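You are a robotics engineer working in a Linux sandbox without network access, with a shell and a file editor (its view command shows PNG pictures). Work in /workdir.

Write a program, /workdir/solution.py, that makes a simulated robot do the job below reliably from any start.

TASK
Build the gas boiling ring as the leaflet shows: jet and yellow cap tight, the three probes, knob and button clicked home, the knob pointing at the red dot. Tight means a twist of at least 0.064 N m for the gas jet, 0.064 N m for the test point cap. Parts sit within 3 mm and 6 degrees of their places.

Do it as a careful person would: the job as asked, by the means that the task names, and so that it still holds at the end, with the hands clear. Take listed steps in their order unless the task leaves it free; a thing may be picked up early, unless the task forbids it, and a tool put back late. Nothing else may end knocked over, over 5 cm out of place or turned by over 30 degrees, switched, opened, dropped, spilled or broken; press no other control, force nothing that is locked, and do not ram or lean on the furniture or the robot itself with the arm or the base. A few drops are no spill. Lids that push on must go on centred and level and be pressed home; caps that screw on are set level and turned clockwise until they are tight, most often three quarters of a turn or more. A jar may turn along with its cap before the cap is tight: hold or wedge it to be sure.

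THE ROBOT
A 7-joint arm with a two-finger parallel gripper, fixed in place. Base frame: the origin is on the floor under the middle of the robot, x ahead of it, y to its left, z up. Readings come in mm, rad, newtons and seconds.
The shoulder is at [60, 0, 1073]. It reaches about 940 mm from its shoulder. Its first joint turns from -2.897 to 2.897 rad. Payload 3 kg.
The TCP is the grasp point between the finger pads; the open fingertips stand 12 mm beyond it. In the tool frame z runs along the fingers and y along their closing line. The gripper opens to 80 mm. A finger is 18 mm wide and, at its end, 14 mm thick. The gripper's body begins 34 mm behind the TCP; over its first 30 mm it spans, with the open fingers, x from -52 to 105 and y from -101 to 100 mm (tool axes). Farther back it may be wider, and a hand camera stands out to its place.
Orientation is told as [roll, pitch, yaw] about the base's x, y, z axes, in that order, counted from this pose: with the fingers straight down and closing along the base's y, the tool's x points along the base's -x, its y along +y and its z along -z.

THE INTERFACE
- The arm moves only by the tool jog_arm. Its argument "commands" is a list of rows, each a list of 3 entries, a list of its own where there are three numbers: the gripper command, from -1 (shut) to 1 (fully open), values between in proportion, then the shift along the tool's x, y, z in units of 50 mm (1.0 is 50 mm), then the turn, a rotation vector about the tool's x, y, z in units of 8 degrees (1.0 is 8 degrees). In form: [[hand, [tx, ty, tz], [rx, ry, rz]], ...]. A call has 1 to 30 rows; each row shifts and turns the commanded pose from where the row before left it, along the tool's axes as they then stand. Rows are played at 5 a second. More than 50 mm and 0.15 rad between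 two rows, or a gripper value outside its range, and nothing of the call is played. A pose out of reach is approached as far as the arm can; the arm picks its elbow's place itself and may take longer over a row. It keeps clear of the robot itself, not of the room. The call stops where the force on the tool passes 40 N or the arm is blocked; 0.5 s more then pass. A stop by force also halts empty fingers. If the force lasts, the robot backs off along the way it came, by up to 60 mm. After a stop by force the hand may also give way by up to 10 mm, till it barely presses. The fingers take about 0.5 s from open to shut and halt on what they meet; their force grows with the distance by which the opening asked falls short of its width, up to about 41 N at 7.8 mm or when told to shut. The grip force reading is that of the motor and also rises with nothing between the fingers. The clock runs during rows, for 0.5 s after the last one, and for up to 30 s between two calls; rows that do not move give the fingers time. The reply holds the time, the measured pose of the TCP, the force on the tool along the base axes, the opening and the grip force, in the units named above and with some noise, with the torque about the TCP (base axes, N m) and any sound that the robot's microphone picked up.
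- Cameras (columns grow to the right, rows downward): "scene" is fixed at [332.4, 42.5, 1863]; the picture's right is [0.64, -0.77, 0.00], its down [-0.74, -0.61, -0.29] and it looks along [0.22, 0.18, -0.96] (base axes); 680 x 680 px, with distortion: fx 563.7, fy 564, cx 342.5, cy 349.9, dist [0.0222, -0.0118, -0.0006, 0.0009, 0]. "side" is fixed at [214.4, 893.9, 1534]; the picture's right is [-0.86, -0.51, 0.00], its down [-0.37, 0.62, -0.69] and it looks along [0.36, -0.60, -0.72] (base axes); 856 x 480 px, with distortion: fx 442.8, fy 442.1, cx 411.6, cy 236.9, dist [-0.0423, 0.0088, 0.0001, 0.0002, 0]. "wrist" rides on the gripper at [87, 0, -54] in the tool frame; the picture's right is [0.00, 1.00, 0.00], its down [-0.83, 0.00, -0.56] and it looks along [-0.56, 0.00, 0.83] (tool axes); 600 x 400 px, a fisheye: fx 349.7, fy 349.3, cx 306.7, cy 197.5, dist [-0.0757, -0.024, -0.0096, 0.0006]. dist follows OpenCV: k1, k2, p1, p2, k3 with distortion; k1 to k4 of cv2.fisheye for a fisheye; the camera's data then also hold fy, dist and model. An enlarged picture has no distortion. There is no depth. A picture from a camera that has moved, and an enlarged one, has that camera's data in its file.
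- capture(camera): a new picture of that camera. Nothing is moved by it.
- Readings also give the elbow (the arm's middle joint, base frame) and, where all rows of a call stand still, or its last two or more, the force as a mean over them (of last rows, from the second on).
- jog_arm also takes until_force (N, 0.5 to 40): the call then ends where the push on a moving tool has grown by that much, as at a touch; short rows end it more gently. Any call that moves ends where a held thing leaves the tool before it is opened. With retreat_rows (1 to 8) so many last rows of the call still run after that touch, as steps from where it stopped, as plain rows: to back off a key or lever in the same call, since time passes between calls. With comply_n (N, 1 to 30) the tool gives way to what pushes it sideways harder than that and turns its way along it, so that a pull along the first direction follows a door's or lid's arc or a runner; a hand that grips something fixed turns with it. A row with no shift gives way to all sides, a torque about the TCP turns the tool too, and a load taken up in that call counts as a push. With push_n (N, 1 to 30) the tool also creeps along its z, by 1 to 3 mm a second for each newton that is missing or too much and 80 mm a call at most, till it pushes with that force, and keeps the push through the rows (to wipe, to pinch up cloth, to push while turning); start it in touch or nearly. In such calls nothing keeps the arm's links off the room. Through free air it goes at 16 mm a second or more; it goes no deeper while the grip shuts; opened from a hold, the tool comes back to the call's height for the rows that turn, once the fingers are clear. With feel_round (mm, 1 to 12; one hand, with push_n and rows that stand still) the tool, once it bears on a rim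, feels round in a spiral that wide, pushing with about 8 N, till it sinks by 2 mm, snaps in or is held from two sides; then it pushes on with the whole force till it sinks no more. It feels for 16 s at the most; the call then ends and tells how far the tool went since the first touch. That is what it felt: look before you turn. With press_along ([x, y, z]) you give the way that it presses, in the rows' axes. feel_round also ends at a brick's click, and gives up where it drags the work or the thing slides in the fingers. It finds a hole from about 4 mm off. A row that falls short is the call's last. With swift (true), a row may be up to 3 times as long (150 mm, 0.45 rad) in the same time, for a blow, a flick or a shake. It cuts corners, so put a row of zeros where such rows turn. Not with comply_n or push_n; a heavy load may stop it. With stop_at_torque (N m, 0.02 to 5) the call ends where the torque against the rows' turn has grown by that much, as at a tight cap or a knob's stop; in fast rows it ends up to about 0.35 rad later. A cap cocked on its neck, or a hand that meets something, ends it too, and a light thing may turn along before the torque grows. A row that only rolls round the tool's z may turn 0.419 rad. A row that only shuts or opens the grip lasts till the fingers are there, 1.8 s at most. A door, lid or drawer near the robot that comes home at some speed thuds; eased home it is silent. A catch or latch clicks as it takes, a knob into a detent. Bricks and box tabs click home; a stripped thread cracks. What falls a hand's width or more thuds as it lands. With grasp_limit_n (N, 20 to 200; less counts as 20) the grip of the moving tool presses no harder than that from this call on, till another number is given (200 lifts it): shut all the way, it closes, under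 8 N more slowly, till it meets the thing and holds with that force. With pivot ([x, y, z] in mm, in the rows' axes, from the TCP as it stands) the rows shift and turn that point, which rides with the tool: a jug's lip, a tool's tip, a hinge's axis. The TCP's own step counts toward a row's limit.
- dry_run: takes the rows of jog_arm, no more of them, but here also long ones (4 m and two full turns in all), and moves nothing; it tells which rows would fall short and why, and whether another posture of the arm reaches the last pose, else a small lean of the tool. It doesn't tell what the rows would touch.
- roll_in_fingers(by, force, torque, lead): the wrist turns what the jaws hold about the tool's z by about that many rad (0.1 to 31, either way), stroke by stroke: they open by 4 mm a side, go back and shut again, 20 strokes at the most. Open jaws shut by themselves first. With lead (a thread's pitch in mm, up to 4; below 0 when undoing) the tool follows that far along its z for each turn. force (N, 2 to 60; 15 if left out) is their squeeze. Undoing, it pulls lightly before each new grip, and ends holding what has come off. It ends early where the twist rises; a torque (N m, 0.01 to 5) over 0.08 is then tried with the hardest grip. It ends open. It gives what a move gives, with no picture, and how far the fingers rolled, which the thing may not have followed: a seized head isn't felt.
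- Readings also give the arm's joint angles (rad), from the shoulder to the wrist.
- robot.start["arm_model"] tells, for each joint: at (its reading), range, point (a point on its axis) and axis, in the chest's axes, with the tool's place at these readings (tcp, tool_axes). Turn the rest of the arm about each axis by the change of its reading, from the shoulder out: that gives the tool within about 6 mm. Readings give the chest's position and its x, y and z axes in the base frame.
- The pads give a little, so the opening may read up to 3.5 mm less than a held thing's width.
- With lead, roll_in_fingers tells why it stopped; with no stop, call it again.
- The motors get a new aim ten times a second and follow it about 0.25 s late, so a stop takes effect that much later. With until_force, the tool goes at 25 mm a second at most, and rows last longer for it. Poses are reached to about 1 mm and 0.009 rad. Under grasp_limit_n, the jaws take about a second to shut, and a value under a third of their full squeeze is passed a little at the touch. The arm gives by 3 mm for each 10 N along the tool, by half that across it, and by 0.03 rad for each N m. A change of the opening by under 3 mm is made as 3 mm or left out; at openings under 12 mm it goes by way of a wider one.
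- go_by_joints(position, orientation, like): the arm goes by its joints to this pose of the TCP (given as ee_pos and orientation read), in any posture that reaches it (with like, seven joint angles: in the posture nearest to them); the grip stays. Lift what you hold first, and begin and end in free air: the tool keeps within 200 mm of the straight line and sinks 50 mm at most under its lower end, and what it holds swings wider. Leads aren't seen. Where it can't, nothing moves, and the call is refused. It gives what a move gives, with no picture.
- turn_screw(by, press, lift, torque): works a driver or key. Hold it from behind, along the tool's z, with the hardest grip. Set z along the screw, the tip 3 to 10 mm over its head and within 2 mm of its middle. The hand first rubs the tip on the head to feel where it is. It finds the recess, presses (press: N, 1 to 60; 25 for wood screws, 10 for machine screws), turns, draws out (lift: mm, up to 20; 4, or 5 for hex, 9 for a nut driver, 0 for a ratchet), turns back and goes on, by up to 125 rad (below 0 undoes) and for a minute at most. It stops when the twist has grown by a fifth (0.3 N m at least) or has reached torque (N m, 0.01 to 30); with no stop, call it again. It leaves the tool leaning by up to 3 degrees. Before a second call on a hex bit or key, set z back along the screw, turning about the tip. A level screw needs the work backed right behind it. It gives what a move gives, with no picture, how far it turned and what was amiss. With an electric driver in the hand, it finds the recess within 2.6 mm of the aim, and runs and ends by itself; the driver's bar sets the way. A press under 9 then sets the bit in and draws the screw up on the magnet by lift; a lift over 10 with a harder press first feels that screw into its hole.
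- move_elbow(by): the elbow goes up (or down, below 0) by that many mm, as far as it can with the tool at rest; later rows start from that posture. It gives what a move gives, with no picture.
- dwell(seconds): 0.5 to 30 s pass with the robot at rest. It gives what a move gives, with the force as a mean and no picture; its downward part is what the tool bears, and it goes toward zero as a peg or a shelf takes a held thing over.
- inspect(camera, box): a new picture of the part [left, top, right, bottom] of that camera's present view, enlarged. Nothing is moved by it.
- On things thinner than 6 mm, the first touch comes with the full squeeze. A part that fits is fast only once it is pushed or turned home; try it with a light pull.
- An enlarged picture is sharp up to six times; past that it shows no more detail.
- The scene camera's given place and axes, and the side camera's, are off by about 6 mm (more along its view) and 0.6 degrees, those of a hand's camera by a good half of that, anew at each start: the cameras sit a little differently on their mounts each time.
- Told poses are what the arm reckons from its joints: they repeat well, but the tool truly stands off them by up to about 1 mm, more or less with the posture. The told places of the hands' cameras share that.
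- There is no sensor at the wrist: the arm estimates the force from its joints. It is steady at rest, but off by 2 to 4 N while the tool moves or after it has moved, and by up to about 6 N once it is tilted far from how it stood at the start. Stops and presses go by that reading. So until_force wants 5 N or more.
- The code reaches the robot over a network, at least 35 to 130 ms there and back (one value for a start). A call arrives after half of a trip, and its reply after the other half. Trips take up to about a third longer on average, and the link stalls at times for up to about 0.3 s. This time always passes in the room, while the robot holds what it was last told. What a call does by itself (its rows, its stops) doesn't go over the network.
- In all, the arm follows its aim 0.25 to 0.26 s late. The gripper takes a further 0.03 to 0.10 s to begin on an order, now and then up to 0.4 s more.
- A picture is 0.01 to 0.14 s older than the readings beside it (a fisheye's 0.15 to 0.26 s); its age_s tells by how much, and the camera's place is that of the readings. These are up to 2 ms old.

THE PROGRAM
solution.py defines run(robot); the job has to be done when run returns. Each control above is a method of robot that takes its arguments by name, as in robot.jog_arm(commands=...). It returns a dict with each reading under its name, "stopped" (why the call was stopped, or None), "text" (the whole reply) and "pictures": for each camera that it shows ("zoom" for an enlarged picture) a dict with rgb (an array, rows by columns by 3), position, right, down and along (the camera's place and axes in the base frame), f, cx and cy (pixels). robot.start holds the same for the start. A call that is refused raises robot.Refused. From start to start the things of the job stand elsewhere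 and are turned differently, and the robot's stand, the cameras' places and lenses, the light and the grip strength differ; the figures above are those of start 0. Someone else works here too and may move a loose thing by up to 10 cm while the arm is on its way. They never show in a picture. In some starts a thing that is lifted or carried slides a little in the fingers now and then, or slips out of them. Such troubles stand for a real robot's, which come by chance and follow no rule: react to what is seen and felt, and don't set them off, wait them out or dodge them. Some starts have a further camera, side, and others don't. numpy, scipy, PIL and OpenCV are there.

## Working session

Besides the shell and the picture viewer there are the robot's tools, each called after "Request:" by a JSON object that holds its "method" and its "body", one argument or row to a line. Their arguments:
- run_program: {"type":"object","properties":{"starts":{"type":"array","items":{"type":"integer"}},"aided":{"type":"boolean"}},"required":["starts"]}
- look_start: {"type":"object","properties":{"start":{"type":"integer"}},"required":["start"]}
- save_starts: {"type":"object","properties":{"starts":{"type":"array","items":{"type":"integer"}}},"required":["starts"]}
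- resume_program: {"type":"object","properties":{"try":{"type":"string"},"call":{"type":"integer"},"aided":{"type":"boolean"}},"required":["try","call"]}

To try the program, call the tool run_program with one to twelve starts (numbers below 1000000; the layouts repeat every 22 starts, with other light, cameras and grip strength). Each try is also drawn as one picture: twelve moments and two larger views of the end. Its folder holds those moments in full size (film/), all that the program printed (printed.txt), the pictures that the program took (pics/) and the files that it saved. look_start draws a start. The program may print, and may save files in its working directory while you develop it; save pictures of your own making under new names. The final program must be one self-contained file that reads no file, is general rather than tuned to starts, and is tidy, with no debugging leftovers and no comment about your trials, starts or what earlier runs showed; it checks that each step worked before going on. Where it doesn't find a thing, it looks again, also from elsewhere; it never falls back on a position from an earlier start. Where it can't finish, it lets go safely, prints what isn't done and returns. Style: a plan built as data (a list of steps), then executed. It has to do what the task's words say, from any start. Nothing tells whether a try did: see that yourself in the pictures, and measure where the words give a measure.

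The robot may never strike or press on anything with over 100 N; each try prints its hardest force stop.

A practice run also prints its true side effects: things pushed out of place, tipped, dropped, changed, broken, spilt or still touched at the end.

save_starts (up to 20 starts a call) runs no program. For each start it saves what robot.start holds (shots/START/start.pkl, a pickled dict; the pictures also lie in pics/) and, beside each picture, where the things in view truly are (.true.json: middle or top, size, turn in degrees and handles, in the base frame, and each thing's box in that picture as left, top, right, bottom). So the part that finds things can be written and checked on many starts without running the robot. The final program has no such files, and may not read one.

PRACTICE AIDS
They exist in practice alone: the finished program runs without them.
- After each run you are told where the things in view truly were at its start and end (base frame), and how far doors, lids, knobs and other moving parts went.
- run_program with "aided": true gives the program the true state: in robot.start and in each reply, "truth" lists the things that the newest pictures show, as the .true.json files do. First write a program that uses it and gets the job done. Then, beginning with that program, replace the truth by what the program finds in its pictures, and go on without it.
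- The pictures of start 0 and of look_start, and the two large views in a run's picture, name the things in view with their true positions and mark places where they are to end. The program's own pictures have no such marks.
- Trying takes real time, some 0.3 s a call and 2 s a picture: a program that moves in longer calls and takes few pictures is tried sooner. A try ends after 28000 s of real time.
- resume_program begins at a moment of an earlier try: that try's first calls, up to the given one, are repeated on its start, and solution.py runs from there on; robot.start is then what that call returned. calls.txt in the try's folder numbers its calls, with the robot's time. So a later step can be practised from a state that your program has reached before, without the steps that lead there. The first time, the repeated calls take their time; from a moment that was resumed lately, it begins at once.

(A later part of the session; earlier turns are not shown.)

```bash
cd /workdir && cat src/l_job.py
```

```text
# ---------------------------------------------------------------- the job

@dataclass(eq=False)
class Step:
    """A part, its seat in the base's frame, how far over the seat it first meets the base, what makes it fast,
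    and whether the work so far is looked over after it."""
    name: str
    kind: Kind
    seat: np.ndarray
    mouth: float
    fix: str
    review: bool = False


PLAN = [
    Step('gas jet', JET, spot(0, 0, 12.1), 8.7, 'screw'),
    Step('test point cap', YELLOW_CAP, spot(*TEST_POINT, 4.8), 9, 'screw'),
    Step('igniter', IGNITER, spot(*PROBE_SEATS['left']), 12, 'click'),
    Step('thermocouple', THERMOCOUPLE, spot(*PROBE_SEATS['front']), 12, 'click'),
    Step('pilot burner', PILOT, spot(*PROBE_SEATS['right']), 12, 'click'),
    Step('spill ring', SPILL_RING, spot(0, 0), 7.9, 'lay'),
    Step('burner body', BODY, spot(0, 0), 12.1, 'lay'),
    Step('flame ring', FLAME_RING, spot(0, 0, 37), 7, 'lay'),
    Step('burner cap', BURNER_CAP, spot(0, 0, 50.3), 5.7, 'lay', review=True),
    *[Step(f'pan rest {number}', PAN_REST, corner, 25.9, 'lay') for number, corner in enumerate(CORNERS, 1)],
    Step('knob bezel', BEZEL, spot(*SPINDLE), 8.5, 'lay'),
    Step('gas knob', KNOB, spot(*SPINDLE, 8.5), 9.3, 'click'),
    Step('spark button', BUTTON, spot(*STEM, 3.8), 7.9, 'click'),
]
ATTEMPTS, TWIST, PITCH, THREAD = 16, 0.125, 1.25, 3.7
SEATED_WITHIN, UNMOVED_WITHIN = 2.4, 3.4
TROUBLES = (Hitch, ArithmeticError, LookupError, ValueError, cv2.error)


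class Fitter:
    """Carries out the steps of a plan."""

    def __init__(self, robot, plan):
        self.arm, self.bench = Arm(robot), Bench()
        self.hand = Hand(self.arm, self.bench)
        self.scout = Scout(self.hand, [step.kind for step in plan])
        self.plan, self.shunned = plan, []

    def prepare(self):
        """Finds the base and the parts; tells whether there is a base to build on."""
        scout = self.scout
        for stage in (scout.find_site, scout.stock):
            for _ in range(3):
                try:
                    stage()
                    break
                except TROUBLES as trouble:
                    print(f'looking round: {trouble}')
            else:
                return False
        return True

    def left(self):
        return [step for step in self.plan if step not in self.bench.fitted]

    def seated(self, step):
        """The step's part as it is to sit."""
        return Part(step.kind, self.bench.base @ step.seat)

    def loosen(self, step, at):
        """Counts a fitted part as loose again."""
        del self.bench.fitted[step]
        self.bench.loose.append(Part(step.kind, self.bench.base @ at, 1.0))

    def goals(self, step):
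        """The poses in which the part may be left on its seat."""
        turns = TURNS[:1] if step.kind.order == 1 else TURNS
        return raised(self.bench.base @ step.seat @ turns, THREAD * (step.fix == 'screw'))

    def pick(self, part, view, goals, anyhow=False):
        """Takes the part with a hold that suits one of the goals; tells whether there is such a hold."""
        arm, hand = self.arm, self.hand
        tool, opening, views = None, None, [view]
        for _ in range(4):
            grip = hand.plan_grip(part, goals, self.shunned, tool, anyhow)
            if np.isinf(grip.cost):
                return False
            if grip.hold.opening == opening and alike(grip.tool, tool):
                break
            tool, opening = grip.tool, grip.hold.opening
            hand.approach(raised(tool @ pose(-45 * Z), 10))
            arm.set_jaws(opening)
            view = self.scout.eyes.zoom(part.middle, 22 + 0.6 * part.kind.mesh.size)
            if not self.scout.refine(part, [*views, view], 8):
                view = self.scout.examine(part, views)
            if not view:
                raise Hitch(f'the {part.kind.name} is no longer where it was seen')
            views.append(view)
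        self.shunned.append(grip.tool)
        hand.approach(grip.tool)
        gap = hand.lower(grip.tool)
        if gap > 3:
            if len(self.shunned) > 2:
                hand.nudge(part, self.shunned)
            raise Hitch(f'the fingers met something {gap:.0f} mm over the {part.kind.name}')
        hand.grasp(part, grip.hold)
        hand.rise(8)
        return True

    def set_down(self, goals, look=True):
        """Leaves the held part at one of the poses."""
        hand = self.hand
        goal = hand.plan_placing(goals)
        hand.approach(raised(goal, 25) @ inverse(hand.held.pose))
        if look and goal[2, 2] > 0.9:
            self.scout.gauge()
        tool = raised(goal, -2) @ inverse(hand.held.pose)
        hand.approach(tool)
        if hand.lower(tool) > 12 and look:
            raise Hitch(f'the {hand.held.kind.name} met something over the bench')
        self.let_go()

    def put_aside(self):
        """Leaves the held part in its holder or at a free place, turned as it lay before or else as it hangs now."""
        hand, kind, relief = self.hand, self.hand.held.kind, self.bench.relief()
        places = self.bench.free_places(relief, kind.mesh.size / 2 + 10, self.arm.shoulder)
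        choices = [[resting(kind, turn @ pose(turn=lie[:3, :3]), place, relief) for place in places for turn in TURNS]
                   for lie in (hand.origin, hand.carried)]
        choices.insert(0 if kind.holder and hand.origin[2, 2] > 0.9 and not hand.has_slid() else 2, [hand.origin])
        for goals in filter(None, choices):
            with contextlib.suppress(Hitch):
                return self.set_down(np.array(goals), look=False)
            if not hand.held or hand.has_lost_it():
                break
        raise Hitch(f'the {kind.name} was not put aside')

    def regauge(self):
        """Measures the held part afresh, over a free place where nothing else is seen behind it."""
        arm, hand = self.arm, self.hand
        for place in self.bench.free_places(self.bench.relief(), 20, arm.shoulder)[:1]:
            turn = heading(place - arm.shoulder) - heading(hand.carried[:3, 3] - arm.shoulder)
            hand.approach(pose(place + 20 * Z, turn * Z) @ pose(turn=hand.carried[:3, :3]) @ inverse(hand.held.pose))
        self.scout.gauge(doubt=0.02)

    def choose(self, step, parts):
        """Of like parts: one that stands in the step's seat, else a fallen one that can be taken, else the nearest."""
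        seat = self.seated(step).pose

        def rank(part):
            upright = part.pose[2, 2] > 0.95
            urgency = 0 if apart(part.pose, seat) < 30 else 2 if upright else 1 if self.hand.can_take(part) else 3
            return urgency, apart(part.pose, self.bench.base)
        return min(parts, key=rank) if len(parts) > 1 else parts[0]

    def stands(self, part):
        """Steps that leave a pan rest for a while in a free holder, or turned aside in a free socket."""
        bench, kind = self.bench, part.kind
        if kind is not PAN_REST:
            return []
        seats = [(step.seat @ spin(Z, angle), step.mouth)
                 for step in self.left() if step.kind is kind for angle in circle(4)[1:]]
        seats += [(inverse(bench.base) @ T @ spin(Z, angle), mesh.corners[:, 2].max())
                  for mesh, T in bench.holders if mesh is kind.holder for angle in circle(4)]
        return [Step(kind.name, kind, seat, mouth, 'lay') for seat, mouth in seats
                if all(apart(other.pose, bench.base @ seat) > 30 for other in bench.loose if other is not part)]

    def best_stand(self, part, crowded):
        """The stand that suits the part on its way to a seat, far from a part that it crowds; or None."""
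        hand, found = self.hand, [(np.inf, None)]
        seats = np.vstack([self.goals(step) for step in self.left() if step.kind is part.kind])
        for stand in self.stands(part):
            there = self.seated(stand)
            cost = hand.plan_grip(part, self.goals(stand), self.shunned).cost
            if np.isfinite(cost):
                cost += hand.plan_grip(there, seats, gone=[part]).cost
                found.append((cost + (20 * ramp(apart(there.pose, crowded.pose), 380, 150) if crowded else 0), stand))
        return min(found, key=lambda pair: pair[0])[1]

    def make_room(self, part):
        """Gives a part that has to go before the hand has room at this one; else nudges it, else doubts the map."""
        bench, hand = self.bench, self.hand
        fitted = {other: step for other, step in zip(bench.built(), bench.fitted) if step.kind is PAN_REST}
        near = sorted((other for other in [*bench.loose, *fitted] if other is not part),
                      key=lambda other: np.linalg.norm(other.middle - part.middle))[:8]
        for test in (hand.can_take, hand.can_nudge):
            if test(part, *near):
                count = next(count for count in range(len(near) + 1) if test(part, *near[:count]))
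                if not count:
                    hand.nudge(part, self.shunned)
                    raise Hitch(f'the {part.kind.name} lay too tight to be taken')
                other = near[count - 1]
                if other in fitted:
                    self.loosen(fitted[other], bench.fitted[fitted[other]])
                return other
        for width in (2, 2, 4, 8, 16):
            bench.bare_round(part, width)
            if hand.can_take(part, *near):
                return None
        raise Hitch(f'the hand has no room to take the {part.kind.name}')

    def blocker(self, step):
        """The topmost of the later steps' parts that lie over the step's seat, if there is one."""
        bench, seated = self.bench, self.seated(step)
        for other in self.plan[self.plan.index(step):]:
            if other in bench.fitted and other.fix == 'lay' and self.seated(other).overlaps(seated, 0.1):
                self.loosen(other, bench.fitted[other])
        parts = [part for part in bench.loose if part.kind is not step.kind and part.overlaps(seated, 0.1)]
        return max(parts, key=lambda part: part.middle[2], default=None)

    def fetch(self, step):
        """Takes the step's part or one that is in its way, with halts where no one hold will do.

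        Gives the step whose seat it is to go to."""
        hand, in_way, crowded = self.hand, None, None
        for _ in range(8):
            in_way = in_way or self.blocker(step)
            if in_way:
                part, view = self.scout.locate(in_way.kind, functools.partial(nearest, in_way.pose))
            else:
                part, view = self.scout.locate(step.kind, functools.partial(self.choose, step))
            aim = next(other for other in [step, *self.left()] if other.kind is part.kind)
            free_order = step.kind.holder and part.kind.holder is step.kind.holder
            due = not in_way or free_order and part.pose[2, 3] < self.bench.base[2, 3] - 20
            started = aim.fix == 'screw' and apart(part.pose, self.seated(aim).pose) < aim.mouth - 2
            if due and (started or self.pick(part, view, self.goals(aim))):
                return aim
            if not hand.can_take(part):
                in_way, crowded = self.make_room(part), part
                continue
            stand = self.best_stand(part, crowded)
            if stand and self.pick(part, view, self.goals(stand)):
                return stand
            halts = hand.plan_halt(part, np.vstack([self.goals(other) for other in [aim, *self.stands(part)]]))
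            if self.pick(part, view, halts, anyhow=True):
                self.set_down(halts)
                in_way = crowded = None
        raise Hitch(f'no hold takes the {step.kind.name} to its seat')

    def offer(self, step):
        """Brings the held part onto its seat as far as it goes freely."""
        arm, hand, bench = self.arm, self.hand, self.bench
        goal = hand.plan_placing(self.goals(step), self.shunned)
        self.shunned.append(goal @ inverse(hand.held.pose))
        arm.heard.clear()
        goal = pose(step.seat[:3, 3], (inverse(bench.base) @ goal)[:3, :3])

        def tool(height):
            return raised(bench.base @ goal, height) @ inverse(hand.held.pose)

        def take_aim():
            view = self.scout.gauge()
            if step.seat[2, 3] > -PLATE / 2:
                self.scout.follow_base(view)

        hand.approach(tool(step.mouth + 25))
        take_aim()
        hand.approach(tool(step.mouth + 15))
        if hand.lower(tool(step.mouth + 5)) > 3:
            raise Hitch(f'the {step.name} met something over its seat')
        take_aim()
        height = hand.lower(tool(-2)) - 2
        if step.kind.holder and height > step.mouth - 7:
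            hand.press(8, feel_round=8 if step.kind is PAN_REST else 5)
            if (arm.tool - tool(0))[2, 3] < height - 1.5:
                hand.straighten(bench.base @ goal)
            height = hand.lower(tool(-2)) - 2
        elif step.mouth + 3 > height > (THREAD + 0.7 if step.fix == 'screw' else step.mouth - 2.5):
            hand.press(8, feel_round=4)
            height = (arm.tool - tool(0))[2, 3]
        if step.fix == 'lay' and step.mouth - 1.5 > height > 2.5:
            height = hand.lower(tool(-2) if step.kind.holder else raised(arm.tool, -height - 2), 2.5 * TOUCH) - 2
        if height > (2.5 if step.fix == 'lay' else step.mouth - 2.5):
            raise Hitch(f'the {step.name} stays {height:.1f} mm over its seat')

    def let_go(self):
        self.bench.loose.append(self.hand.release())
        self.hand.back_off()

    def part_of(self, step):
        """The loose part that is nearest to the step's seat, of those that suit it."""
        return nearest(self.seated(step).pose, [part for part in self.bench.loose if part.kind is step.kind])

    def lay(self, step):
        self.let_go()

    def click(self, step):
        """Presses the part home; if it doesn't click, lets it settle and presses again, harder."""
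        arm, hand = self.arm, self.hand
        for attempt in range(3):
            if attempt:
                arm.set_jaws(hand.width + 9)
                arm.set_jaws(0)
            hand.press(30, harder=attempt > 0)
            if arm.heard:
                return self.let_go()
        raise Hitch(f'the {step.name} does not click')

    def screw(self, step):
        """Takes the part from straight above, and turns it till a second try finds it as tight as the first."""
        arm, hand = self.arm, self.hand
        if hand.held:
            self.let_go()
        part, seat = self.part_of(step), self.seated(step).pose
        tools = raised(seat @ TURNS, (part.pose - seat)[2, 3] + 15) @ DOWN
        tool = tools[np.argmin(arm.posture(tools).strain + np.abs(arm.posture(tools).roll + 1.5))]
        hand.approach(raised(tool, 40))
        arm.set_jaws(28)
        self.scout.follow_base(self.scout.eyes.zoom(part.middle, 60))
        tool = shifted(tool, (self.seated(step).pose - seat)[:3, 3])
        hand.approach(tool)
        hand.lower(tool)
        stops = 0
        for _ in range(5):
            text = arm.call('roll_in_fingers', by=25, force=20, torque=TWIST, lead=PITCH)['text']
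            if 'hold nothing' in text:
                raise Hitch(f'the {step.name} is not on its thread')
            stops = stops + 1 if 'rose to the torque' in text or 'turns too hard' in text else 0
            if stops == 2:
                return
        raise Hitch(f'the {step.name} does not get tight')

    def confirm(self, step):
        """Looks whether the part sits in its place."""
        bench, scout, part = self.bench, self.scout, self.part_of(step)
        self.hand.rise(60)
        view = scout.eyes.zoom(part.middle, 55 + 0.4 * step.kind.mesh.size)
        scout.follow_base(view)
        seated, at = scout.verify(step, view, SEATED_WITHIN)
        if not seated:
            part.pose = bench.base @ at
            raise Hitch(f'the {step.name} does not sit right')
        bench.loose.remove(part)
        bench.fitted[step] = at

    def review(self):
        """Looks and tells whether the parts that lie on the base, with none on them, are all still in place."""
        bench, scout, view, count = self.bench, self.scout, None, len(self.bench.fitted)
        for index, step in reversed(list(enumerate(self.plan))):
            above = bench.loose + [self.seated(other) for other in self.plan[index + 1:] if other in bench.fitted]
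            laid = step in bench.fitted and step.fix == 'lay'
            if laid and not any(self.seated(step).overlaps(part, 0.6) for part in above):
                if view is None:
                    view = scout.look(apply(bench.base, (0, -15, 30)), 280, 175, 0.2)
                    scout.follow_base(view)
                seated, at = scout.verify(step, view, UNMOVED_WITHIN)
                if not seated:
                    print(f'{step.name}: it has left its place')
                    self.loosen(step, at)
        return len(bench.fitted) == count

    def recover(self):
        """Brings the hand clear after a hitch, and notes where a lost part may have fallen."""
        hand = self.hand
        if hand.held and hand.has_lost_it():
            part = hand.release()
            seats = [raised(self.seated(step).pose, step.mouth / 3) for step in self.left()
                     if step.kind is part.kind and part.overlaps(self.seated(step))]
            guess = seats[0] if seats else resting(part.kind, np.eye(4), part.middle, self.bench.ground)
            self.bench.loose.append(Part(part.kind, guess))
        elif not hand.held:
            self.arm.set_jaws(self.arm.opening + 9)
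        hand.rise(20)

    def perform(self, step):
        """Works at the step till it is done or an earlier one turns out to be undone; tells whether to go on."""
        hand, aim, offers, upset = self.hand, step, 0, False
        self.shunned = []
        for _ in range(ATTEMPTS):
            try:
                if upset:
                    self.recover()
                if hand.held and (hand.has_slid() or not 0 < offers < (6 if hand.held.kind.holder else 3)):
                    self.put_aside()
                if upset and not hand.held and not self.review() or step in self.bench.fitted:
                    return True
                if not hand.held:
                    offers = 0
                    aim = self.fetch(step)
                if hand.held:
                    offers += 1
                    if offers % 2 == 0:
                        self.regauge()
                    self.offer(aim)
                getattr(self, aim.fix)(aim)
                if aim in self.plan:
                    self.confirm(aim)
                if aim is step:
                    if step.review or not self.left():
                        self.review()
                    return True
                upset = False
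            except TROUBLES as trouble:
                print(f'{step.name}: {trouble}')
                upset = True
        return False

    def withdraw(self):
        """Puts down what is still in the fingers, and lifts the hand clear."""
        hand = self.hand
        for _ in range(3):
            try:
                self.recover()
                if hand.held:
                    self.put_aside()
                return hand.rise(80)
            except TROUBLES as trouble:
                print(f'withdrawing: {trouble}')


def run(robot):
    fitter = Fitter(robot, PLAN)
    if fitter.prepare():
        for _ in range(3 * len(PLAN)):
            if not fitter.left() or not fitter.perform(fitter.left()[0]):
                break
        fitter.withdraw()
    left = ', '.join(step.name for step in fitter.left())
    print(f'Not done: {left}' if left else 'The boiling ring is built.')
```

```bash
cd /workdir && grep -n -i "body" runs/054_start98/trace.txt | head -80; wc runs/054_start98/trace.txt; ls runs/054_start98
```

```text
18:[25]       burner body 0.49 at [499.8 774.2 761.3] tilt 0
158:[268]   refine burner body True 0.69 at [497.8 773.1 762.6] tilt 0
160:[271]   refine burner body True 0.64 at [497.5 773.5 762.4] tilt 0
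169:[283]   REVIEWED ['burner body', 'flame ring', 'burner cap']
170:[286]   refine burner body False 0.00 at [519.  732.3 761.3] tilt 0
172:[288]       burner body 0.45 at [554.6 847.8 774.2] tilt 112
173:[288]       burner body 0.44 at [769.7 846.6 774. ] tilt 112
174:[288]       burner body 0.44 at [698.5 847.  774. ] tilt 112
175:[291]   refine burner body True 0.41 at [555.3 846.3 774.6] tilt 116
177:[291] HITCH the hand has no room to take the burner body
181:[295]   REVIEWED ['burner body', 'flame ring', 'burner cap']
182:[298]   refine burner body True 0.41 at [556.1 846.3 774.6] tilt 117
184:[298] HITCH the hand has no room to take the burner body
188:[303]   REVIEWED ['burner body', 'flame ring', 'burner cap']
189:[305]   refine burner body True 0.43 at [577.8 845.9 774.5] tilt 117
191:[305] HITCH the hand has no room to take the burner body
196:[309]   REVIEWED ['burner body', 'flame ring', 'burner cap']
197:[312]   refine burner body True 0.30 at [593.  823.  775.1] tilt 132
199:[312] HITCH the hand has no room to take the burner body
203:[316]   REVIEWED ['burner body', 'flame ring', 'burner cap']
204:[318]   refine burner body True 0.30 at [579.9 840.  769.9] tilt 45
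206:[318] HITCH the hand has no room to take the burner body
210:[322]   REVIEWED ['burner body', 'flame ring', 'burner cap']
211:[324]   refine burner body True 0.37 at [563.5 864.3 767.8] tilt 90
213:[324] HITCH the hand has no room to take the burner body
217:[328]   REVIEWED ['burner body', 'flame ring', 'burner cap']
218:[331]   refine burner body True 0.34 at [547.1 870.8 770.5] tilt 90
220:[331] HITCH the hand has no room to take the burner body
224:[336]   REVIEWED ['burner body', 'flame ring', 'burner cap']
225:[339]   refine burner body True 0.29 at [539.6 885.2 769.6] tilt 90
226:[342]   refine burner body False 0.29 at [539.6 885.2 769.6] tilt 90
228:[345]       burner body 0.50 at [473.1 746.7 764.5] tilt 78
229:[345]       burner body 0.41 at [596.3 838.2 775.1] tilt 129
230:[345]       burner body 0.38 at [408.  838.4 775.2] tilt 129
231:[347]   refine burner body True 0.49 at [472.5 746.6 764.5] tilt 78
232:[349]   refine burner body True 0.44 at [596.3 836.3 775. ] tilt 133
233:[351]   refine burner body True 0.40 at [408.3 837.7 775.2] tilt 130
234:[353]   refine burner body True 0.51 at [472.1 745.9 764.5] tilt 78
236:[356]   refine burner body True 0.58 at [473.3 746.8 765.3] tilt 77
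249:[379]   seat burner body [-0.1  0.6 -0.2] [-0.5  0.   0. ] 0.57
250:[379] STEP burner body True clock 1022 real 1779
  428  4945 25946 runs/054_start98/trace.txt
bench.pkl
calls.txt
film
film.png
pics
printed.txt
solution.py
trace.txt
views.pkl
```

```bash
cd /workdir && sed -n 150,252p runs/054_start98/trace.txt | cut -c1-200; cat src/k_scout.py
```

```text
[257]   lower 0.7 [0.1 0.3] F [-0.1, -0.1, -1.5]
[258]   gauge [-0.1 -0.   0.2] [ 0.1 -0.1 -0. ] 0.41 0.41 n46 at [574.6 229.8 831.8] tilt 0
[258]      base 0.38 [ 0.4 -0.1 -0.3]
[262]   lower 2.5 [0.5 0.6] F [-2.6, -0.1, 2.5]
[262]   offered [-0.4  0.3  0.8]
[265]      base 0.40 [ 0.  -0.1 -0.4]
[265]   seat spill ring [-0.   0.5 -0.1] [ 0.  -0.  -1.6] 0.48
[265] STEP spill ring True clock 692 real 1350
[268]   refine burner body True 0.69 at [497.8 773.1 762.6] tilt 0
[268]   plan cost 5.2 at [ 0.  0. 48.] hold lean 35 tool x [0.5 0.7 0.6] z [ 0.3  0.5 -0.8]
[271]   refine burner body True 0.64 at [497.5 773.5 762.4] tilt 0
[271]   plan cost 6.0 at [ 0.   0.  43.5] hold lean 45 tool x [0.5 0.5 0.7] z [ 0.4  0.5 -0.7]
[276]   lower -0.3 [-0.5  0.3] F [-1.1, -0.3, 0.8]
[277]   grasp 55.4/58 gap 16 skew 0.0 [-30.5   0.9  30.7]
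[279]     jog_arm {} [523.5, 730.0, 817.7] F [0.0, 1.3, 0.9] w 0.0 ['stopped in row 4: the held thing left the tool']
[279] HITCH the arm was stopped: stopped in row 4: the held thing left the tool; the commanded pose is now the measured one
[281]   RECOVERED False
[283]      base 0.42 [ 0.3 -0.3  0.1]
[283]   seat spill ring [ 0.5  0.4 -1. ] [-0.3 -0.3 -1.3] 0.53
[283]   REVIEWED ['burner body', 'flame ring', 'burner cap']
[286]   refine burner body False 0.00 at [519.  732.3 761.3] tilt 0
[288] find_parts 17s wanted 1 found 3
[288]       burner body 0.45 at [554.6 847.8 774.2] tilt 112
[288]       burner body 0.44 at [769.7 846.6 774. ] tilt 112
[288]       burner body 0.44 at [698.5 847.  774. ] tilt 112
[291]   refine burner body True 0.41 at [555.3 846.3 774.6] tilt 116
[291]   plan none
[291] HITCH the hand has no room to take the burner body
[293]   RECOVERED False
[295]      base 0.45 [-0.2 -0.2 -0.1]
[295]   seat spill ring [ 0.5  0.9 -0.5] [ 0.7 -0.6 -0.2] 0.57
[295]   REVIEWED ['burner body', 'flame ring', 'burner cap']
[298]   refine burner body True 0.41 at [556.1 846.3 774.6] tilt 117
[298]   plan none
[298] HITCH the hand has no room to take the burner body
[300]   RECOVERED False
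[303]      base 0.46 [ 0.3 -0.4 -0.1]
[303]   seat spill ring [ 0.5  0.9 -0.6] [ 0.6 -0.6  0. ] 0.58
[303]   REVIEWED ['burner body', 'flame ring', 'burner cap']
[305]   refine burner body True 0.43 at [577.8 845.9 774.5] tilt 117
[305]   plan none
[305] HITCH the hand has no room to take the burner body
[306] MEMORY 385
[307]   RECOVERED False
[309]      base 0.46 [0.1 0.2 0.1]
[309]   seat spill ring [ 0.5  0.9 -0.5] [ 0.6 -0.6 -0. ] 0.57
[309]   REVIEWED ['burner body', 'flame ring', 'burner cap']
[312]   refine burner body True 0.30 at [593.  823.  775.1] tilt 132
[312]   plan none
[312] HITCH the hand has no room to take the burner body
[314]   RECOVERED False
[316]      base 0.46 [-0.3  0.   0.2]
[316]   seat spill ring [ 0.1  1.1 -0.8] [ 0.5 -0.3 -0.7] 0.55
[316]   REVIEWED ['burner body', 'flame ring', 'burner cap']
[318]   refine burner body True 0.30 at [579.9 840.  769.9] tilt 45
[318]   plan none
[318] HITCH the hand has no room to take the burner body
[320]   RECOVERED False
[322]      base 0.46 [0.2 0.3 0.2]
[322]   seat spill ring [ 0.2  1.1 -0.8] [ 0.4 -0.2 -0.3] 0.55
[322]   REVIEWED ['burner body', 'flame ring', 'burner cap']
[324]   refine burner body True 0.37 at [563.5 864.3 767.8] tilt 90
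[324]   plan none
[324] HITCH the hand has no room to take the burner body
[326]   RECOVERED False
[328]      base 0.46 [-0.1 -0.3  0.2]
[328]   seat spill ring [ 0.2  1.1 -0.9] [ 0.4 -0.2 -0.2] 0.54
[328]   REVIEWED ['burner body', 'flame ring', 'burner cap']
[331]   refine burner body True 0.34 at [547.1 870.8 770.5] tilt 90
[331]   plan none
[331] HITCH the hand has no room to take the burner body
[333]   RECOVERED False
[336]      base 0.47 [ 0.2 -0.1  0.2]
[336]   seat spill ring [ 0.1  1.1 -0.9] [ 0.3 -0.1 -0.6] 0.54
[336]   REVIEWED ['burner body', 'flame ring', 'burner cap']
[339]   refine burner body True 0.29 at [539.6 885.2 769.6] tilt 90
[342]   refine burner body False 0.29 at [539.6 885.2 769.6] tilt 90
[345] find_parts 29s wanted 1 found 3
[345]       burner body 0.50 at [473.1 746.7 764.5] tilt 78
[345]       burner body 0.41 at [596.3 838.2 775.1] tilt 129
[345]       burner body 0.38 at [408.  838.4 775.2] tilt 129
[347]   refine burner body True 0.49 at [472.5 746.6 764.5] tilt 78
[349]   refine burner body True 0.44 at [596.3 836.3 775. ] tilt 133
[351]   refine burner body True 0.40 at [408.3 837.7 775.2] tilt 130
[353]   refine burner body True 0.51 at [472.1 745.9 764.5] tilt 78
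[353]   plan cost 3.2 at [ 0.  0. 42.] hold lean 25 tool x [0.6 0.1 0.8] z [ 0.8  0.2 -0.6]
[356]   refine burner body True 0.58 at [473.3 746.8 765.3] tilt 77
[356]   plan cost 3.2 at [ 0. -0. 42.] hold lean 25 tool x [0.6 0.1 0.8] z [ 0.8  0.2 -0.6]
[361]   lower 0.7 [-0.   0.3] F [-1.7, 0.4, 2.1]
[362]   grasp 57.7/58 gap 16 skew 0.0 [17.1  0.6 38.5]
[366]   gauge [-0.9 -0.4 -0.5] [ 0.1  0.  -0. ] 0.58 0.58 n10 at [575.4 229.  889.2] tilt 1
[366]      base 0.41 [-0.7  0.2 -0.2]
[371]   lower 0.6 [ 0.1 -0.3] F [-0.3, -0.3, -1.4]
[372]   gauge [-0.   0.1  0. ] [-0.  0.  0.] 0.59 0.59 n10 at [574.6 228.7 849.5] tilt 0
[372]      base 0.44 [ 0.3  0.1 -0.2]
[376]     jog_arm {'until_force': 7.0} [576.1, 228.5, 851.2] F [-2.1, -0.7, 0.5] w 57.7 ['stopped in row 3: touch']
[376]   lower 2.2 [0.2 0.3] F [-2.1, -0.7, 0.5]
[376]   offered [-0.2  0.1  0.2]
[379]      base 0.41 [-0.2  0.2  0. ]
[379]   seat burner body [-0.1  0.6 -0.2] [-0.5  0.   0. ] 0.57
[379] STEP burner body True clock 1022 real 1779
[381]   refine flame ring True 0.60 at [424.3 532.4 757.3] tilt 1
[381]   plan cost 0.9 at [ 0. -0. 21.] hold lean 0 tool x [ 1.   0.2 -0. ] z [-0. -0. -1.]


# ---------------------------------------------------------------- looking

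SURVEYS = ([(-450, -110, 0.35), (-260, -10, 0.35), (260, -40, 0.35), (450, -50, 0.35), (500, 90, 0)],
           [(-330, -190, 0.35), (-400, 80, 0.35), (380, 100, 0.2), (330, -180, 0.35), (0, -200, 0.35)],
           [(-560, -60, 0.35), (-230, 120, 0.2), (0, 0, 0.2), (230, 120, 0.2), (560, -100, 0.35)])


class Scout:
    """Looks with the hand's camera, and keeps what is known of the bench up to date."""

    def __init__(self, hand, kinds):
        self.hand, self.bench, self.eyes, self.kinds = hand, hand.bench, Eyes(hand.arm), kinds
        self.surveys, self.fruitless = iter(6 * SURVEYS), []

    def look(self, point, distance, radius, slant=0.45, unlike=()):
        self.hand.approach(self.eyes.viewpoint(self.bench.relief(), point, distance, slant, unlike))
        return self.eyes.zoom(point, radius)

    def find_site(self):
        """Finds the base and the leaflet behind it, and how the camera sits."""
        bench, arm = self.bench, self.hand.arm
        for azimuth in (0, 0.45, -0.45, 0.9, -0.9, 1.35, -1.35, 0.2, -0.2, 0.7, -0.7):
            guess = arm.shoulder * [1, 1, 0] + 600 * level(azimuth) + (BENCH_HEIGHT + PLATE) * Z
            base, score = find_base(self.look(guess, 560, 300, 0.3), guess)
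            if score > 0.27:
                break
        else:
            raise Hitch('the base is not to be seen')
        bench.base = base
        over = self.look(bench.place(0, 60) + PLATE * Z, 560, 300, 0.3)
        bench.base = find_base(over, base[:3, 3])[0]
        self.eyes.cast = over.cast = colour_cast(bench.base, [over])
        over.kept.clear()
        front = pose(bench.place(0, 143), heading(bench.place(1, 0) - bench.place(0, 0)) * Z)
        leaflet, score = find_leaflet(over, front)
        bench.leaflet = [leaflet] if score > 0.25 else [front @ spot(x, 10) for x in (-150, 150)]
        bench.furnish(Relief(BENCH_HEIGHT + 100))
        if not self.hand.held:
            arm.set_jaws(30)
        views = []
        for slant in (0.6, 0.6, 0.3):
            views.append(self.look(apply(bench.base, (0, -30, 0)), 240, 150, slant, views))
        bench.base, self.eyes.mount, score = calibrate(bench.base, views)
        if score < 0.2:
            raise Hitch('the base is not clearly seen')
        self.plate, self.eyes.cast = bench.base[2, 3], colour_cast(bench.base, [over, *views])

    def missing(self):
        """The kinds of the parts whose places are not known."""
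        wanted = list(self.kinds)
        for part in self.bench.loose + self.bench.built() + [self.hand.held]:
            if part and part.kind in wanted:
                wanted.remove(part.kind)
        return wanted

    def collect(self, views, fallen):
        """Notes the missing parts that the pictures show; a doubtful or contested one gets a closer look."""
        bench, wanted = self.bench, self.missing()
        blocks = bench.blocks(90 if fallen else 30)
        parts = find_parts(views, bench.ground, blocks, wanted, bench.loose + bench.built(), fallen)
        parts = [part for part in parts if bench.admits(part, FAINT)]
        bench.loose += parts
        contested = {kind for kind in wanted if sum(part.kind is kind for part in parts) > wanted.count(kind)}
        for part in parts:
            if (part.score < SURE or part.kind in contested) and not self.examine(part):
                part.score = 0
        for part in sorted(parts, key=lambda part: -part.score):
            if not part.score or part.kind not in wanted:
                bench.loose.remove(part)
                continue
            wanted.remove(part.kind)
            bench.note_holder(part)

    def survey(self, fallen):
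        """Looks the bench over, from other places each time."""
        bench = self.bench
        views = [self.look(bench.place(right, away), 420, 250, slant) for right, away, slant in next(self.surveys, [])]
        if bench.ground.floor > self.plate:
            bench.furnish(map_ground(views, self.plate - PLATE))
        self.collect(views, fallen)

    def stock(self):
        """Finds the loose parts; looks again for those that do not stand as they should."""
        self.hand.arm.set_jaws(80)
        for fallen in (False, True):
            if self.missing():
                self.survey(fallen)

    def refine(self, part, views, radius):
        """Sets the part's pose from the pictures, if the last one shows it; tells whether it does."""
        kind = part.kind
        T, scores = recognise(kind, views, part.middle, radius, self.bench.ground, (False, True), [part.pose],
                              self.bench.screens(part.middle, part))
        seen = self.bench.admits(Part(kind, T, scores[-1]))
        if seen:
            part.pose, part.score = T, scores[-1]
        return seen

    def examine(self, part, views=()):
        """A close picture of the part from another side than the given ones, or None if it is not where noted.

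        The place of a part with no score is a mere guess."""
        size = part.kind.mesh.size
        view = self.look(part.middle, 190 + 0.5 * size, 45 + 0.55 * size, unlike=[*views, *self.fruitless])
        if not part.score:
            view.known = [other for other in self.bench.loose + self.bench.built() if other is not part]
        if self.refine(part, [*views, view], 20 if part.score else 20 + size / 4):
            return view
        view.kept.clear()
        self.fruitless = [view, *self.fruitless[:2]]
        return None

    def locate(self, kind, choose):
        """The loose part of that kind that the function chooses, with a fresh picture of it."""
        bench = self.bench
        for _ in range(2 * len(SURVEYS) + 1):
            parts = [part for part in bench.loose if part.kind is kind]
            if not parts:
                self.survey(True)
                continue
            part = choose(parts)
            view = self.examine(part)
            if view and part.score < RIVAL:
                view = self.examine(part, [view])
            if view:
                return part, view
            view = self.look(part.middle, 330, 190, 0.35)
            bench.loose.remove(part)
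            self.collect([view], True)
        raise Hitch(f'the {kind.name} is not to be seen')

    def follow_base(self, view):
        """Sets the base's pose anew from a close picture."""
        bench, hand = self.bench, self.hand
        start = raised(bench.base, self.plate - bench.base[2, 3])
        screens = bench.screens(bench.base[:3, 3]) + ([(hand.held.kind.mesh, hand.carried)] if hand.held else [])
        T, support = fit(BASE, start, [view], [3, 3, 0.4, 1e-3, 1e-3, 0.01], (4, 2.5, 1.5, 1, 0.7), screens, 600)
        if support[0] < 0.28:
            wider = fit(BASE, start, [view], [15, 15, 0.4, 1e-3, 1e-3, 0.05], np.geomspace(16, 0.7, 8), screens, 600)
            T, support = max((T, support), wider, key=lambda pair: pair[1][0])
        if support[0] < 0.17:
            self.find_site()
            self.survey(False)
            raise Hitch('the base has moved')
        bench.base = T

    def gauge(self, doubt=0.1):
        """Measures how the part sits in the fingers; gives the picture.

        It is taken to have sunk or swung only where the picture bears that out better by more than the doubt."""
        held = self.hand.held
        kind, wide = held.kind, held.kind is SPILL_RING
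        if self.hand.has_slid():
            raise Hitch(f'the {kind.name} has slid from its hold')
        view = self.eyes.zoom(self.hand.arm.tool[:3, 3] + 0.3 * (self.hand.carried - self.hand.arm.tool)[:3, 3], 100)
        frame = pose(view.tool[:3, 3], (heading(view.tool[:3, 1]) - np.pi / 2) * Z)
        before = inverse(frame) @ view.tool @ held.pose
        deepest = min(apply(before, kind.mesh.corners)[:, 2].max() + 13, 26)

        def best_of(sinks, swings, turns, spread):
            for sink, angle, turn, twist in itertools.product(sinks, swings, turns, kind.twists):
                start = frame @ pose(-sink * Z, angle * Y) @ spin(Z, turn) @ before @ twist
                colour, odds = kind.colour(start[2, 3]), -0.005 * min(abs(sink), 12) - 0.1 * abs(angle)
                T, support = fit(kind.mesh, start, [view], spread, (3, 1.8, 1, 0.6), frame=frame, colour=colour)
                yield likeness(kind, kind.mesh, T, [view], support)[0] + odds, T

        score, T = max(best_of([0], [0], [0], [0.8, 0.7, 1.2, 0.02, 0.003, 0.1]), key=lambda pair: pair[0])
        for sinks, swings in (((0, 3, -2), (0, 0.15, -0.15)), (np.arange(0, deepest, 4), np.arange(-1.35, 1.4, 0.3))):
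            turns = (0, -0.07, 0.07, -0.14, 0.14) if wide else (0,)
            spread = [0.25, 0.7, 2.5, 0.08 if wide else 0.02, 0.1, 0.1]
            other = max(best_of(sinks, swings, turns, spread), key=lambda pair: pair[0])
            if other[0] > score + (0 if wide else doubt * ramp(score, 0, 2 * SEEN)):
                score, T = other
            if score > 2 * SEEN:
                break
        if score < 0.7 * SEEN:
            raise Hitch(f'the {kind.name} is not seen in the fingers')
        T = inverse(view.tool) @ T
        held.pose = T if kind.order == 1 else T @ spin(Z, -rotvec(inverse(held.pose) @ T)[2])
        return view

    def seat_of(self, step, views):
        """Where the step's part is found near its seat, in the base's frame, and how surely."""
        bench, kind = self.bench, step.kind
        seat = bench.base @ step.seat
        screens = [(other.kind.mesh, bench.base @ at) for other, at in bench.fitted.items() if other is not step]
        screens.append((BASE, bench.base))

        def best_of(starts, spread, reaches):
            for start in starts:
                T, supports = fit(kind.mesh, start, views, spread, reaches, screens, colour=kind.colour(seat[2, 3]))
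                yield likeness(kind, kind.mesh, T, views, supports, screens).mean(), T

        starts = [raised(seat @ turn, height) for height in (0, 3.5, step.mouth) for turn in kind.twists]
        score, T = max(best_of(starts, [0.7, 0.7, 3, 0.05, 0.05, 0.2], (2.5, 1.5, 1, 0.6)), key=lambda pair: pair[0])
        if score < SURE and step.fix == 'lay':
            starts = [shifted(seat, far * level(way) + 4 * Z) for far in (5, 11) for way in circle(6)]
            other = max(best_of(starts, [4, 4, 3, 0.08, 0.08, 0.2], (5, 3, 1.5, 1, 0.6)), key=lambda pair: pair[0])
            if other[0] > score + 0.06:
                score, T = other
        return inverse(bench.base) @ T, score

    def verify(self, step, view, slack):
        """Whether the step's part sits within the slack of its place, and its pose; a doubt gets a second look."""
        kind, views = step.kind, [view]
        while True:
            at, score = self.seat_of(step, views)
            miss = inverse(step.seat) @ at
            turn = np.linalg.norm(rotvec(miss)) if kind.order == 1 else angle_between(miss[:3, 2], Z)
            seated = np.linalg.norm(miss[:2, 3]) < slack and -4 < miss[2, 3] < 2 and turn < 0.08
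            if len(views) > 1 or seated and score > 0.25:
                return seated and score > SEEN, at
            middle = apply(self.bench.base @ step.seat, kind.mesh.middle)
            views.append(self.look(middle, 190, 60 + 0.4 * kind.mesh.size, 0.7, views))
```

```bash
cd /workdir && cat dev/raw.py | head -30; sed -n 280,296p runs/054_start98/calls.txt | cut -c1-150; ls runs/054_start98/pics | sed -n 1,400p | grep -E "^(28[0-9]|29[0-9]|34[0-9])" | head -40; cat src/h_find.py
```

```text
# raw.py RUN calls [cols size]: the zoom pictures taken at those calls
import sys,glob,os,cv2
sys.path.insert(0,'/workdir/dev')
from mont import mont
run=sys.argv[1]; calls=[int(l.split()[0]) for l in open(run+'/calls.txt') if 'inspect' in l]
pngs=sorted(glob.glob(run+'/pics/*_zoom.png'),key=lambda p:int(os.path.basename(p).split('_')[0])); file=dict(zip(calls[-len(pngs):],pngs))
want=[int(c) for c in sys.argv[2].split(',')]
mont([cv2.imread(file[c])[...,::-1].copy() for c in want],int(sys.argv[3]),int(sys.argv[4]),'v/a.png',[str(c) for c in want])
280 718.6 s jog_arm
281 719.8 s jog_arm
282 724.8 s jog_arm
283 724.8 s inspect
284 730.2 s jog_arm
285 731.4 s jog_arm
286 731.4 s inspect
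287 736.1 s jog_arm
288 736.1 s inspect
289 759.5 s jog_arm
290 760.2 s jog_arm
291 760.3 s inspect
292 769.3 s jog_arm
293 770.5 s jog_arm
294 775.6 s jog_arm
295 775.6 s inspect
296 781.5 s jog_arm
282_zoom.json
282_zoom.png
289_zoom.json
289_zoom.png
296_zoom.json
296_zoom.png
344_zoom.json
344_zoom.png
347_zoom.json
347_zoom.png


# ---------------------------------------------------------------- finding things in pictures

BLOCK = 56
FAINT, SEEN, RIVAL, SURE = 0.08, 0.15, 0.3, 0.4
PROPPED = 0.45


def hues(rgb):
    """How much redder than green the colours are, how much greener than blue, and how light."""
    rgb = rgb + 6.0
    return np.log(rgb[..., 0] / rgb[..., 1]), np.log(rgb[..., 1] / rgb[..., 2]), rgb.max(axis=-1)


def paint(view, name):
    """How surely each pixel shows that paint (0 to 1); the robot's own fingers show none, nor do known parts."""
    if 'paints' not in view.kept:
        warm, sunny, light = hues(cv2.GaussianBlur(view.rgb.astype(np.float32), (0, 0), 1.0))
        warm, sunny = (hue - cast * ramp(light, 262, 245) for hue, cast in zip((warm, sunny), view.cast))
        tint = np.hypot(warm, sunny)
        green = ramp(warm, -0.09, -0.16) * ramp(sunny, -0.12, -0.04)
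        wood = ramp(warm + sunny, 0.12, 0.22) * ramp(warm, 0.0, 0.05) * ramp(tint, 0.6, 0.45) * ramp(light, 40, 60)
        golden = ramp(warm - 0.55 * sunny, 0.12, 0.0)
        glare = ramp(light, 215, 240) * ramp(sunny - 2.5 * warm, 0.0, 0.12)
        paints = dict(
            green=green, bench=np.maximum(green, wood), clear=np.ones_like(green),
            red=ramp(warm, 0.35, 0.5) * ramp(sunny - 0.3 * warm, 0.15, 0.03),
            yellow=ramp(sunny, 0.65, 0.9) * golden * ramp(light, 35, 55),
            brass=np.maximum(ramp(sunny, 0.33, 0.48) * ramp(sunny, 1.15, 0.9) * golden, glare),
            copper=ramp(warm, 0.2, 0.35) * ramp(sunny, 0.15, 0.3) * ramp(warm - 0.5 * sunny, 0.02, 0.12),
            orange=ramp(warm, 0.4, 0.5) * ramp(sunny, 0.25, 0.35) * ramp(light, 50, 70),
            blue=ramp(warm + sunny, -0.25, -0.45) * ramp(sunny, -0.05, -0.15),
            black=np.maximum(ramp(tint, 0.17, 0.09) * ramp(light, 190, 110), ramp(light, 55, 35)),
            white=ramp(tint, 0.2, 0.11) * ramp(light, 70, 120),
            steel=ramp(tint, 0.22, 0.1) * ramp(light, 45, 75))
        clear = np.prod([~view.cover(*screen) for screen in hand_screens(view)], axis=0)
        for part in view.known:
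            paints[part.kind.paint] = paints[part.kind.paint] * ~view.cover(part.kind.mesh, part.pose)
        view.kept['paints'] = {key: (mask * clear).astype(np.float32) for key, mask in paints.items()}
    return view.kept['paints'][name]


def paint_at(view, name, points):
    """The same at those of the points that lie in the picture."""
    pixels = view.project(points)
    columns, rows = np.rint(pixels[view.inside(pixels)]).astype(int).T
    return paint(view, name)[rows, columns]


def hand_screens(view):
    return [] if view.tool is None else [(fingers(round(view.opening + 0.5)), view.tool), (PALM_FACE, view.tool)]


def fit(mesh, T, views, spread, reaches, screens=(), count=220, frame=None, colour=None):
    """The pose near T that suits the pictures, and how well each of them bears it out (0 to 1).

    The spread tells how far T may be off along the frame's axes (mm) and about them (rad)."""
    frame = pose(apply(T, mesh.middle)) if frame is None else frame
    rest = inverse(frame) @ T

    def placed(values):
        return frame @ pose(values[:3], values[3:]) @ rest

    def seen(values):
        return [apply(inverse(trace.view.camera) @ placed(values), trace.points) for trace in traces]

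    values = np.zeros(6)
    for reach in reaches:
        traces = [Trace(view, mesh, placed(values), reach, count, [*screens, *hand_screens(view)], colour)
                  for view in views]
        values = adjust(traces, seen, values, spread, reach)
    supports = [trace.support(points, reaches[-1] / 2) for trace, points in zip(traces, seen(values))]
    return placed(values), np.array(supports)


def halo(view, mesh, T):
    """Points just outside the solids, as the camera sees them."""
    middle = apply(T, mesh.middle)
    hull = cv2.convexHull(view.project(apply(T, mesh.corners)).astype(np.float32))[:, 0]
    hull = np.vstack([hull, hull[:1]])
    ends = np.r_[0, np.cumsum(np.linalg.norm(np.diff(hull, axis=0), axis=1))]
    pixels = np.array([np.interp(np.linspace(0, ends[-1], 24, False), ends, values) for values in hull.T]).T
    pixels += unit(pixels - hull.mean(axis=0)) * (1 + 0.8 * view.scale(middle))
    return view.eye + view.rays(pixels) * np.linalg.norm(middle - view.eye)


def expanse(view, mesh, T):
    """How large the solids look from the camera, against their mean over all sides."""
    return 4 * np.maximum(mesh.skin(mesh.size / 40)[1] @ unit(apply(inverse(T), view.eye) - mesh.middle), 0).mean()


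def search(view, shape, poses, radius, step, colour='clear', share=0.5):
    """Slides the shape in each pose over the level; gives (score, pose) at the best place of each, best first."""
    marks = np.linspace(-radius, radius, 2 * round(radius / step) + 1)
    shifts = np.stack(np.meshgrid(marks, marks, 0), axis=-1).reshape(-1, 3)
    grain = view.grain(step * view.scale(apply(poses[0], shape(poses[0]).middle)) * 0.6, colour)
    to_camera, found = inverse(view.camera), []
    slides = (shifts @ to_camera[:3, :3].T).astype(np.float32)[:, None]

    def swept(picture, points):
        pixels = view.flatten(points.astype(np.float32) + slides).astype(np.float32)
        return cv2.remap(picture, pixels, None, cv2.INTER_LINEAR)

    for T in poses:
        mesh = shape(T)
        spacing = mesh.size / (14 if mesh.size < 150 else 22)
        points, tangents = mesh.along(*mesh.outline(apply(inverse(T), view.eye), spacing)[:2])
        seen = apply(to_camera @ T, points)
        way = unit(view.flatten(apply(to_camera @ T, points + 0.1 * tangents)) - view.flatten(seen)) @ [1, 1j]
        edges = (swept(grain, seen).view(np.complex64)[..., 0] @ -np.conj(way ** 2)).real / (len(points) + 8)
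        painted = swept(paint(view, colour), apply(to_camera @ T, mesh.core(30))).mean(axis=1)
        scores = (edges + 0.08) * ramp(painted, 0, 1.4 * share)
        if colour in VIVID:
            spills = swept(paint(view, colour), apply(to_camera, halo(view, mesh, T))).mean(axis=1)
            scores *= painted * (1 - spills) ** 2
        elif colour == 'black':
            scores *= painted * np.sqrt(expanse(view, mesh, T))
        found.append((scores.max(), shifted(T, shifts[np.argmax(scores)])))
    return sorted(found, key=lambda pair: -pair[0])


def paint_share(view, mesh, T, name, screens=()):
    """How much of what the picture shows of the solids has that paint."""
    points = apply(T, mesh.core(300))
    values = paint_at(view, name, points[view.sees(points, [*screens, *hand_screens(view)])])
    return float(values.sum() / (len(values) + 10))


def resting(kind, turn, place, ground):
    """The part so turned, with its middle over the place, as low as it can lie there."""
    drop = np.min(apply(turn, kind.mesh.corners - kind.mesh.middle)[:, 2])
    height = ground.support(place)
    tilted = 0.2 < abs(turn[2, 2]) < 0.99
    if tilted and height < ground.floor + 2 * MAT and not ground.is_flat(place, kind.mesh.size / 2 + 6):
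        height = ground.floor
    return pose((*place[:2], height - drop)) @ turn @ pose(-kind.mesh.middle)


def sweep(view, kind, ground, blocks, turns):
    """The part's likeliest pose in each pictured block of the bench that has its paint: (score, pose)."""
    found = []
    for place in blocks:
        pixel, scale = view.project(place + kind.mesh.middle[2] * Z), view.scale(place)
        if not view.inside(pixel) or scale < 0.5 * view.f / (view.eye - place)[2]:
            continue
        half, colour = (BLOCK + kind.mesh.size) * scale / 2, kind.colour(place[2])
        window = tuple(slice(max(int(at - half), 0), int(at + half)) for at in pixel[::-1])
        if (paint(view, 'bench' if place[2] < ground.floor + 30 else 'clear')[window].mean() > 0.2
                and paint(view, colour)[window].sum() > 0.015 * (kind.mesh.size * scale) ** 2 * kind.share):
            no_holder = kind.holder and ground.under(place, 30) < ground.floor + 1
            prone = [turn for turn in turns if no_holder and turn[2, 2] < 0.9]
            poses = [resting(kind, turn, place, ground) for turn in prone or turns]
            step = np.clip(kind.mesh.size / 20, 1.5, 3)
            found.append(search(view, kind.shown, poses, BLOCK / 2, step, colour, kind.share)[0])
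    return found


def likeness(kind, mesh, T, views, supports, screens=()):
    """How surely each picture shows that part at that pose."""
    colour = kind.colour(T[2, 3])
    shares = np.array([paint_share(view, mesh, T, colour, screens) for view in views])
    spills = np.array([paint_at(view, colour, halo(view, mesh, T)).sum() / 24 for view in views])
    return supports * ramp(shares, 0.03, kind.share) * (1 - spills * (colour in VIVID))


def stands_out(view, mesh, T, screens):
    """How much of the solids' outline is an edge that is black within, and lighter or the bench without."""
    trace = Trace(view, mesh, T, 1, 160, [*screens, *hand_screens(view)])
    if trace.rim.sum() < 4:
        return 0.0
    edge = ramp(trace.match(apply(inverse(view.camera) @ T, trace.points), max(0.5, 1 / trace.scale))[1], 0.05, 0.25)
    covered, light = view.cover(mesh, T, 0), view.smooth(1.0).max(axis=-1)
    across = (1 + 1.3 * trace.scale) * trace.normals
    sides = [tuple(np.clip(np.rint(pixels), 0, view.size - 1).astype(int).T[::-1])
             for pixels in (trace.pixels + across, trace.pixels - across)]
    shares = []
    for within, without in (sides, sides[::-1]):
        contrast = np.maximum(ramp(light[without] / light[within], 1.07, 1.22), paint(view, 'bench')[without])
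        outer = trace.rim & covered[within] & ~covered[without]
        shares += list((edge * contrast * paint(view, 'black')[within])[outer])
    return sum(shares) / (len(shares) + 1)


def pointed(T, views):
    """The knob's pose, or that half a turn on: the one whose pointer lies on the white line."""
    line = np.linspace((0, 6, 28.2), (0, 15, 28.2), 8)
    return max((T, T @ spin(Z, np.pi)),
               key=lambda T: sum(view.sample(view.project(apply(T, line))).sum() for view in views))


def recognise(kind, views, place, radius, ground, fallen, known=(), screens=(), keen=True):
    """The part's likeliest pose near the place, and how surely each picture shows it; the last one leads.

    A keen search also tries a part that is poorly borne out propped up on something, and higher or lower."""
    view, colour, size = views[-1], kind.colour(ground.support(place)), kind.mesh.size
    fine, wide = max(1.5 / view.scale(place), 0.6), np.clip(size / 12, 2, 7)
    flat = bool(kind.holder or ground.is_flat(place, 0.5 * size + 6))

    def fitted(T, lean, reach):
        mesh, spread, stages = kind.shown(T), [5, 5, 1.5 if len(views) == 1 else 4, lean, lean, 0.2], 3
        if lean == PROPPED:
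            spread, stages = [size / 6] * 3 + [lean] * 3, 5
        reaches = np.geomspace(reach, fine * len(views[-2:]), stages)
        T, supports = fit(mesh, T, views, spread, reaches, screens, 160, colour=colour)
        if len(views) > 1:
            frame, spread = pose(apply(T, mesh.middle), view.camera[:3, :3]), [1, 1, 0.1, 0.01, 0.01, 0.01]
            T, supports[-1:] = fit(mesh, T, [view], spread, (1.5, fine), screens, 160, frame, colour)
        match = likeness(kind, mesh, T, views, supports, screens)
        scores = match * [ramp(each.sees(apply(T, mesh.core(60)), screens).mean(), 0.2, 0.8) for each in views]
        if colour == 'black':
            scores *= [ramp(stands_out(each, mesh, T, screens), 0.25, 0.62) for each in views]
        scores *= ramp(ground.buries(apply(T, mesh.core(60))), 0.6, 0.2)
        borne = T[2, 2] > 0.85 or ground.bears(apply(T, mesh.cloud(4.0)), apply(T, mesh.middle))
        merits = scores * [expanse(each, mesh, T) if kind is PAN_REST else 1 for each in views]
        odds = 0.06 * (T[2, 2] > 0.85) - 0.12 * (T[2, 2] < -0.9) + 0.15 * borne
        return merits.mean() + merits[-1] + 0.05 * match.mean() + odds, T, scores

    def searched(place, radius, lean, count, reach):
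        step = max(radius / 14, fine)
        for way in fallen:
            poses = [resting(kind, turn, place, ground) for turn in kind.lies(way, lean < 0.1)]
            for _, T in search(view, kind.shown, poses, radius, step, colour, kind.share)[:count]:
                yield fitted(T, lean, max(1.5 * step, reach))

    def lifted(T, rise):
        middle = apply(T, kind.mesh.middle)
        sunk = ground.lowest(middle, 0.5 * size + 12) - apply(T, kind.mesh.corners)[:, 2].min()
        return shifted(T, max(rise, sunk - 0.5) * (view.eye - middle) / (view.eye - middle)[2])

    def ranked(entries):
        return sorted(entries, key=lambda entry: -entry[0])

    def better(best, others, margin):
        other = ranked([*others, best])[0]
        return other if other[0] > best[0] + margin else best

    best = ranked([*(fitted(T, 0.1, 3) for T in known),
                   *searched(place, radius, 0.015 if flat else 0.12, 2 + 2 * keen, 2)])[0]
    for again in range(3 if kind is PAN_REST and len(views) == 1 else 1):
        middle, prone = apply(best[1], kind.mesh.middle), kind is PAN_REST and best[1][2, 2] < 0.95
        if not keen or best[2].mean() > SURE and not prone or again and np.linalg.norm(middle - place) < 12:
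            break
        if prone and len(views) == 1:
            place, radius = middle, max(radius, 0.45 * size)
        others = ranked(searched(place, radius, PROPPED, 20 if kind.order == 1 else 8, wide))
        best = better(best, others + [fitted(T, PROPPED, wide) for _, T, _ in others[:5]], 0.1)
        rises = (-MAT, MAT, 2 * MAT) if len(views) > 1 or size > 45 else ()
        best = better(best, [fitted(lifted(best[1], rise), 0.1, 3) for rise in rises], 0.12)
        if size > 45 and best[2].mean() < SURE:
            others = ranked(fitted(lifted(T, MAT * layers), PROPPED, wide)
                            for _, T, _ in others[:3] for layers in (1, 2, 3, 4))
            best = better(best, others + [fitted(others[0][1], PROPPED, wide)], 0.12)
    _, T, scores = better(best, [fitted(best[1], 0.1, 2)], 0.02)
    return pointed(T, views) if kind is KNOB else kind.squared(lifted(T, 0)), scores
```

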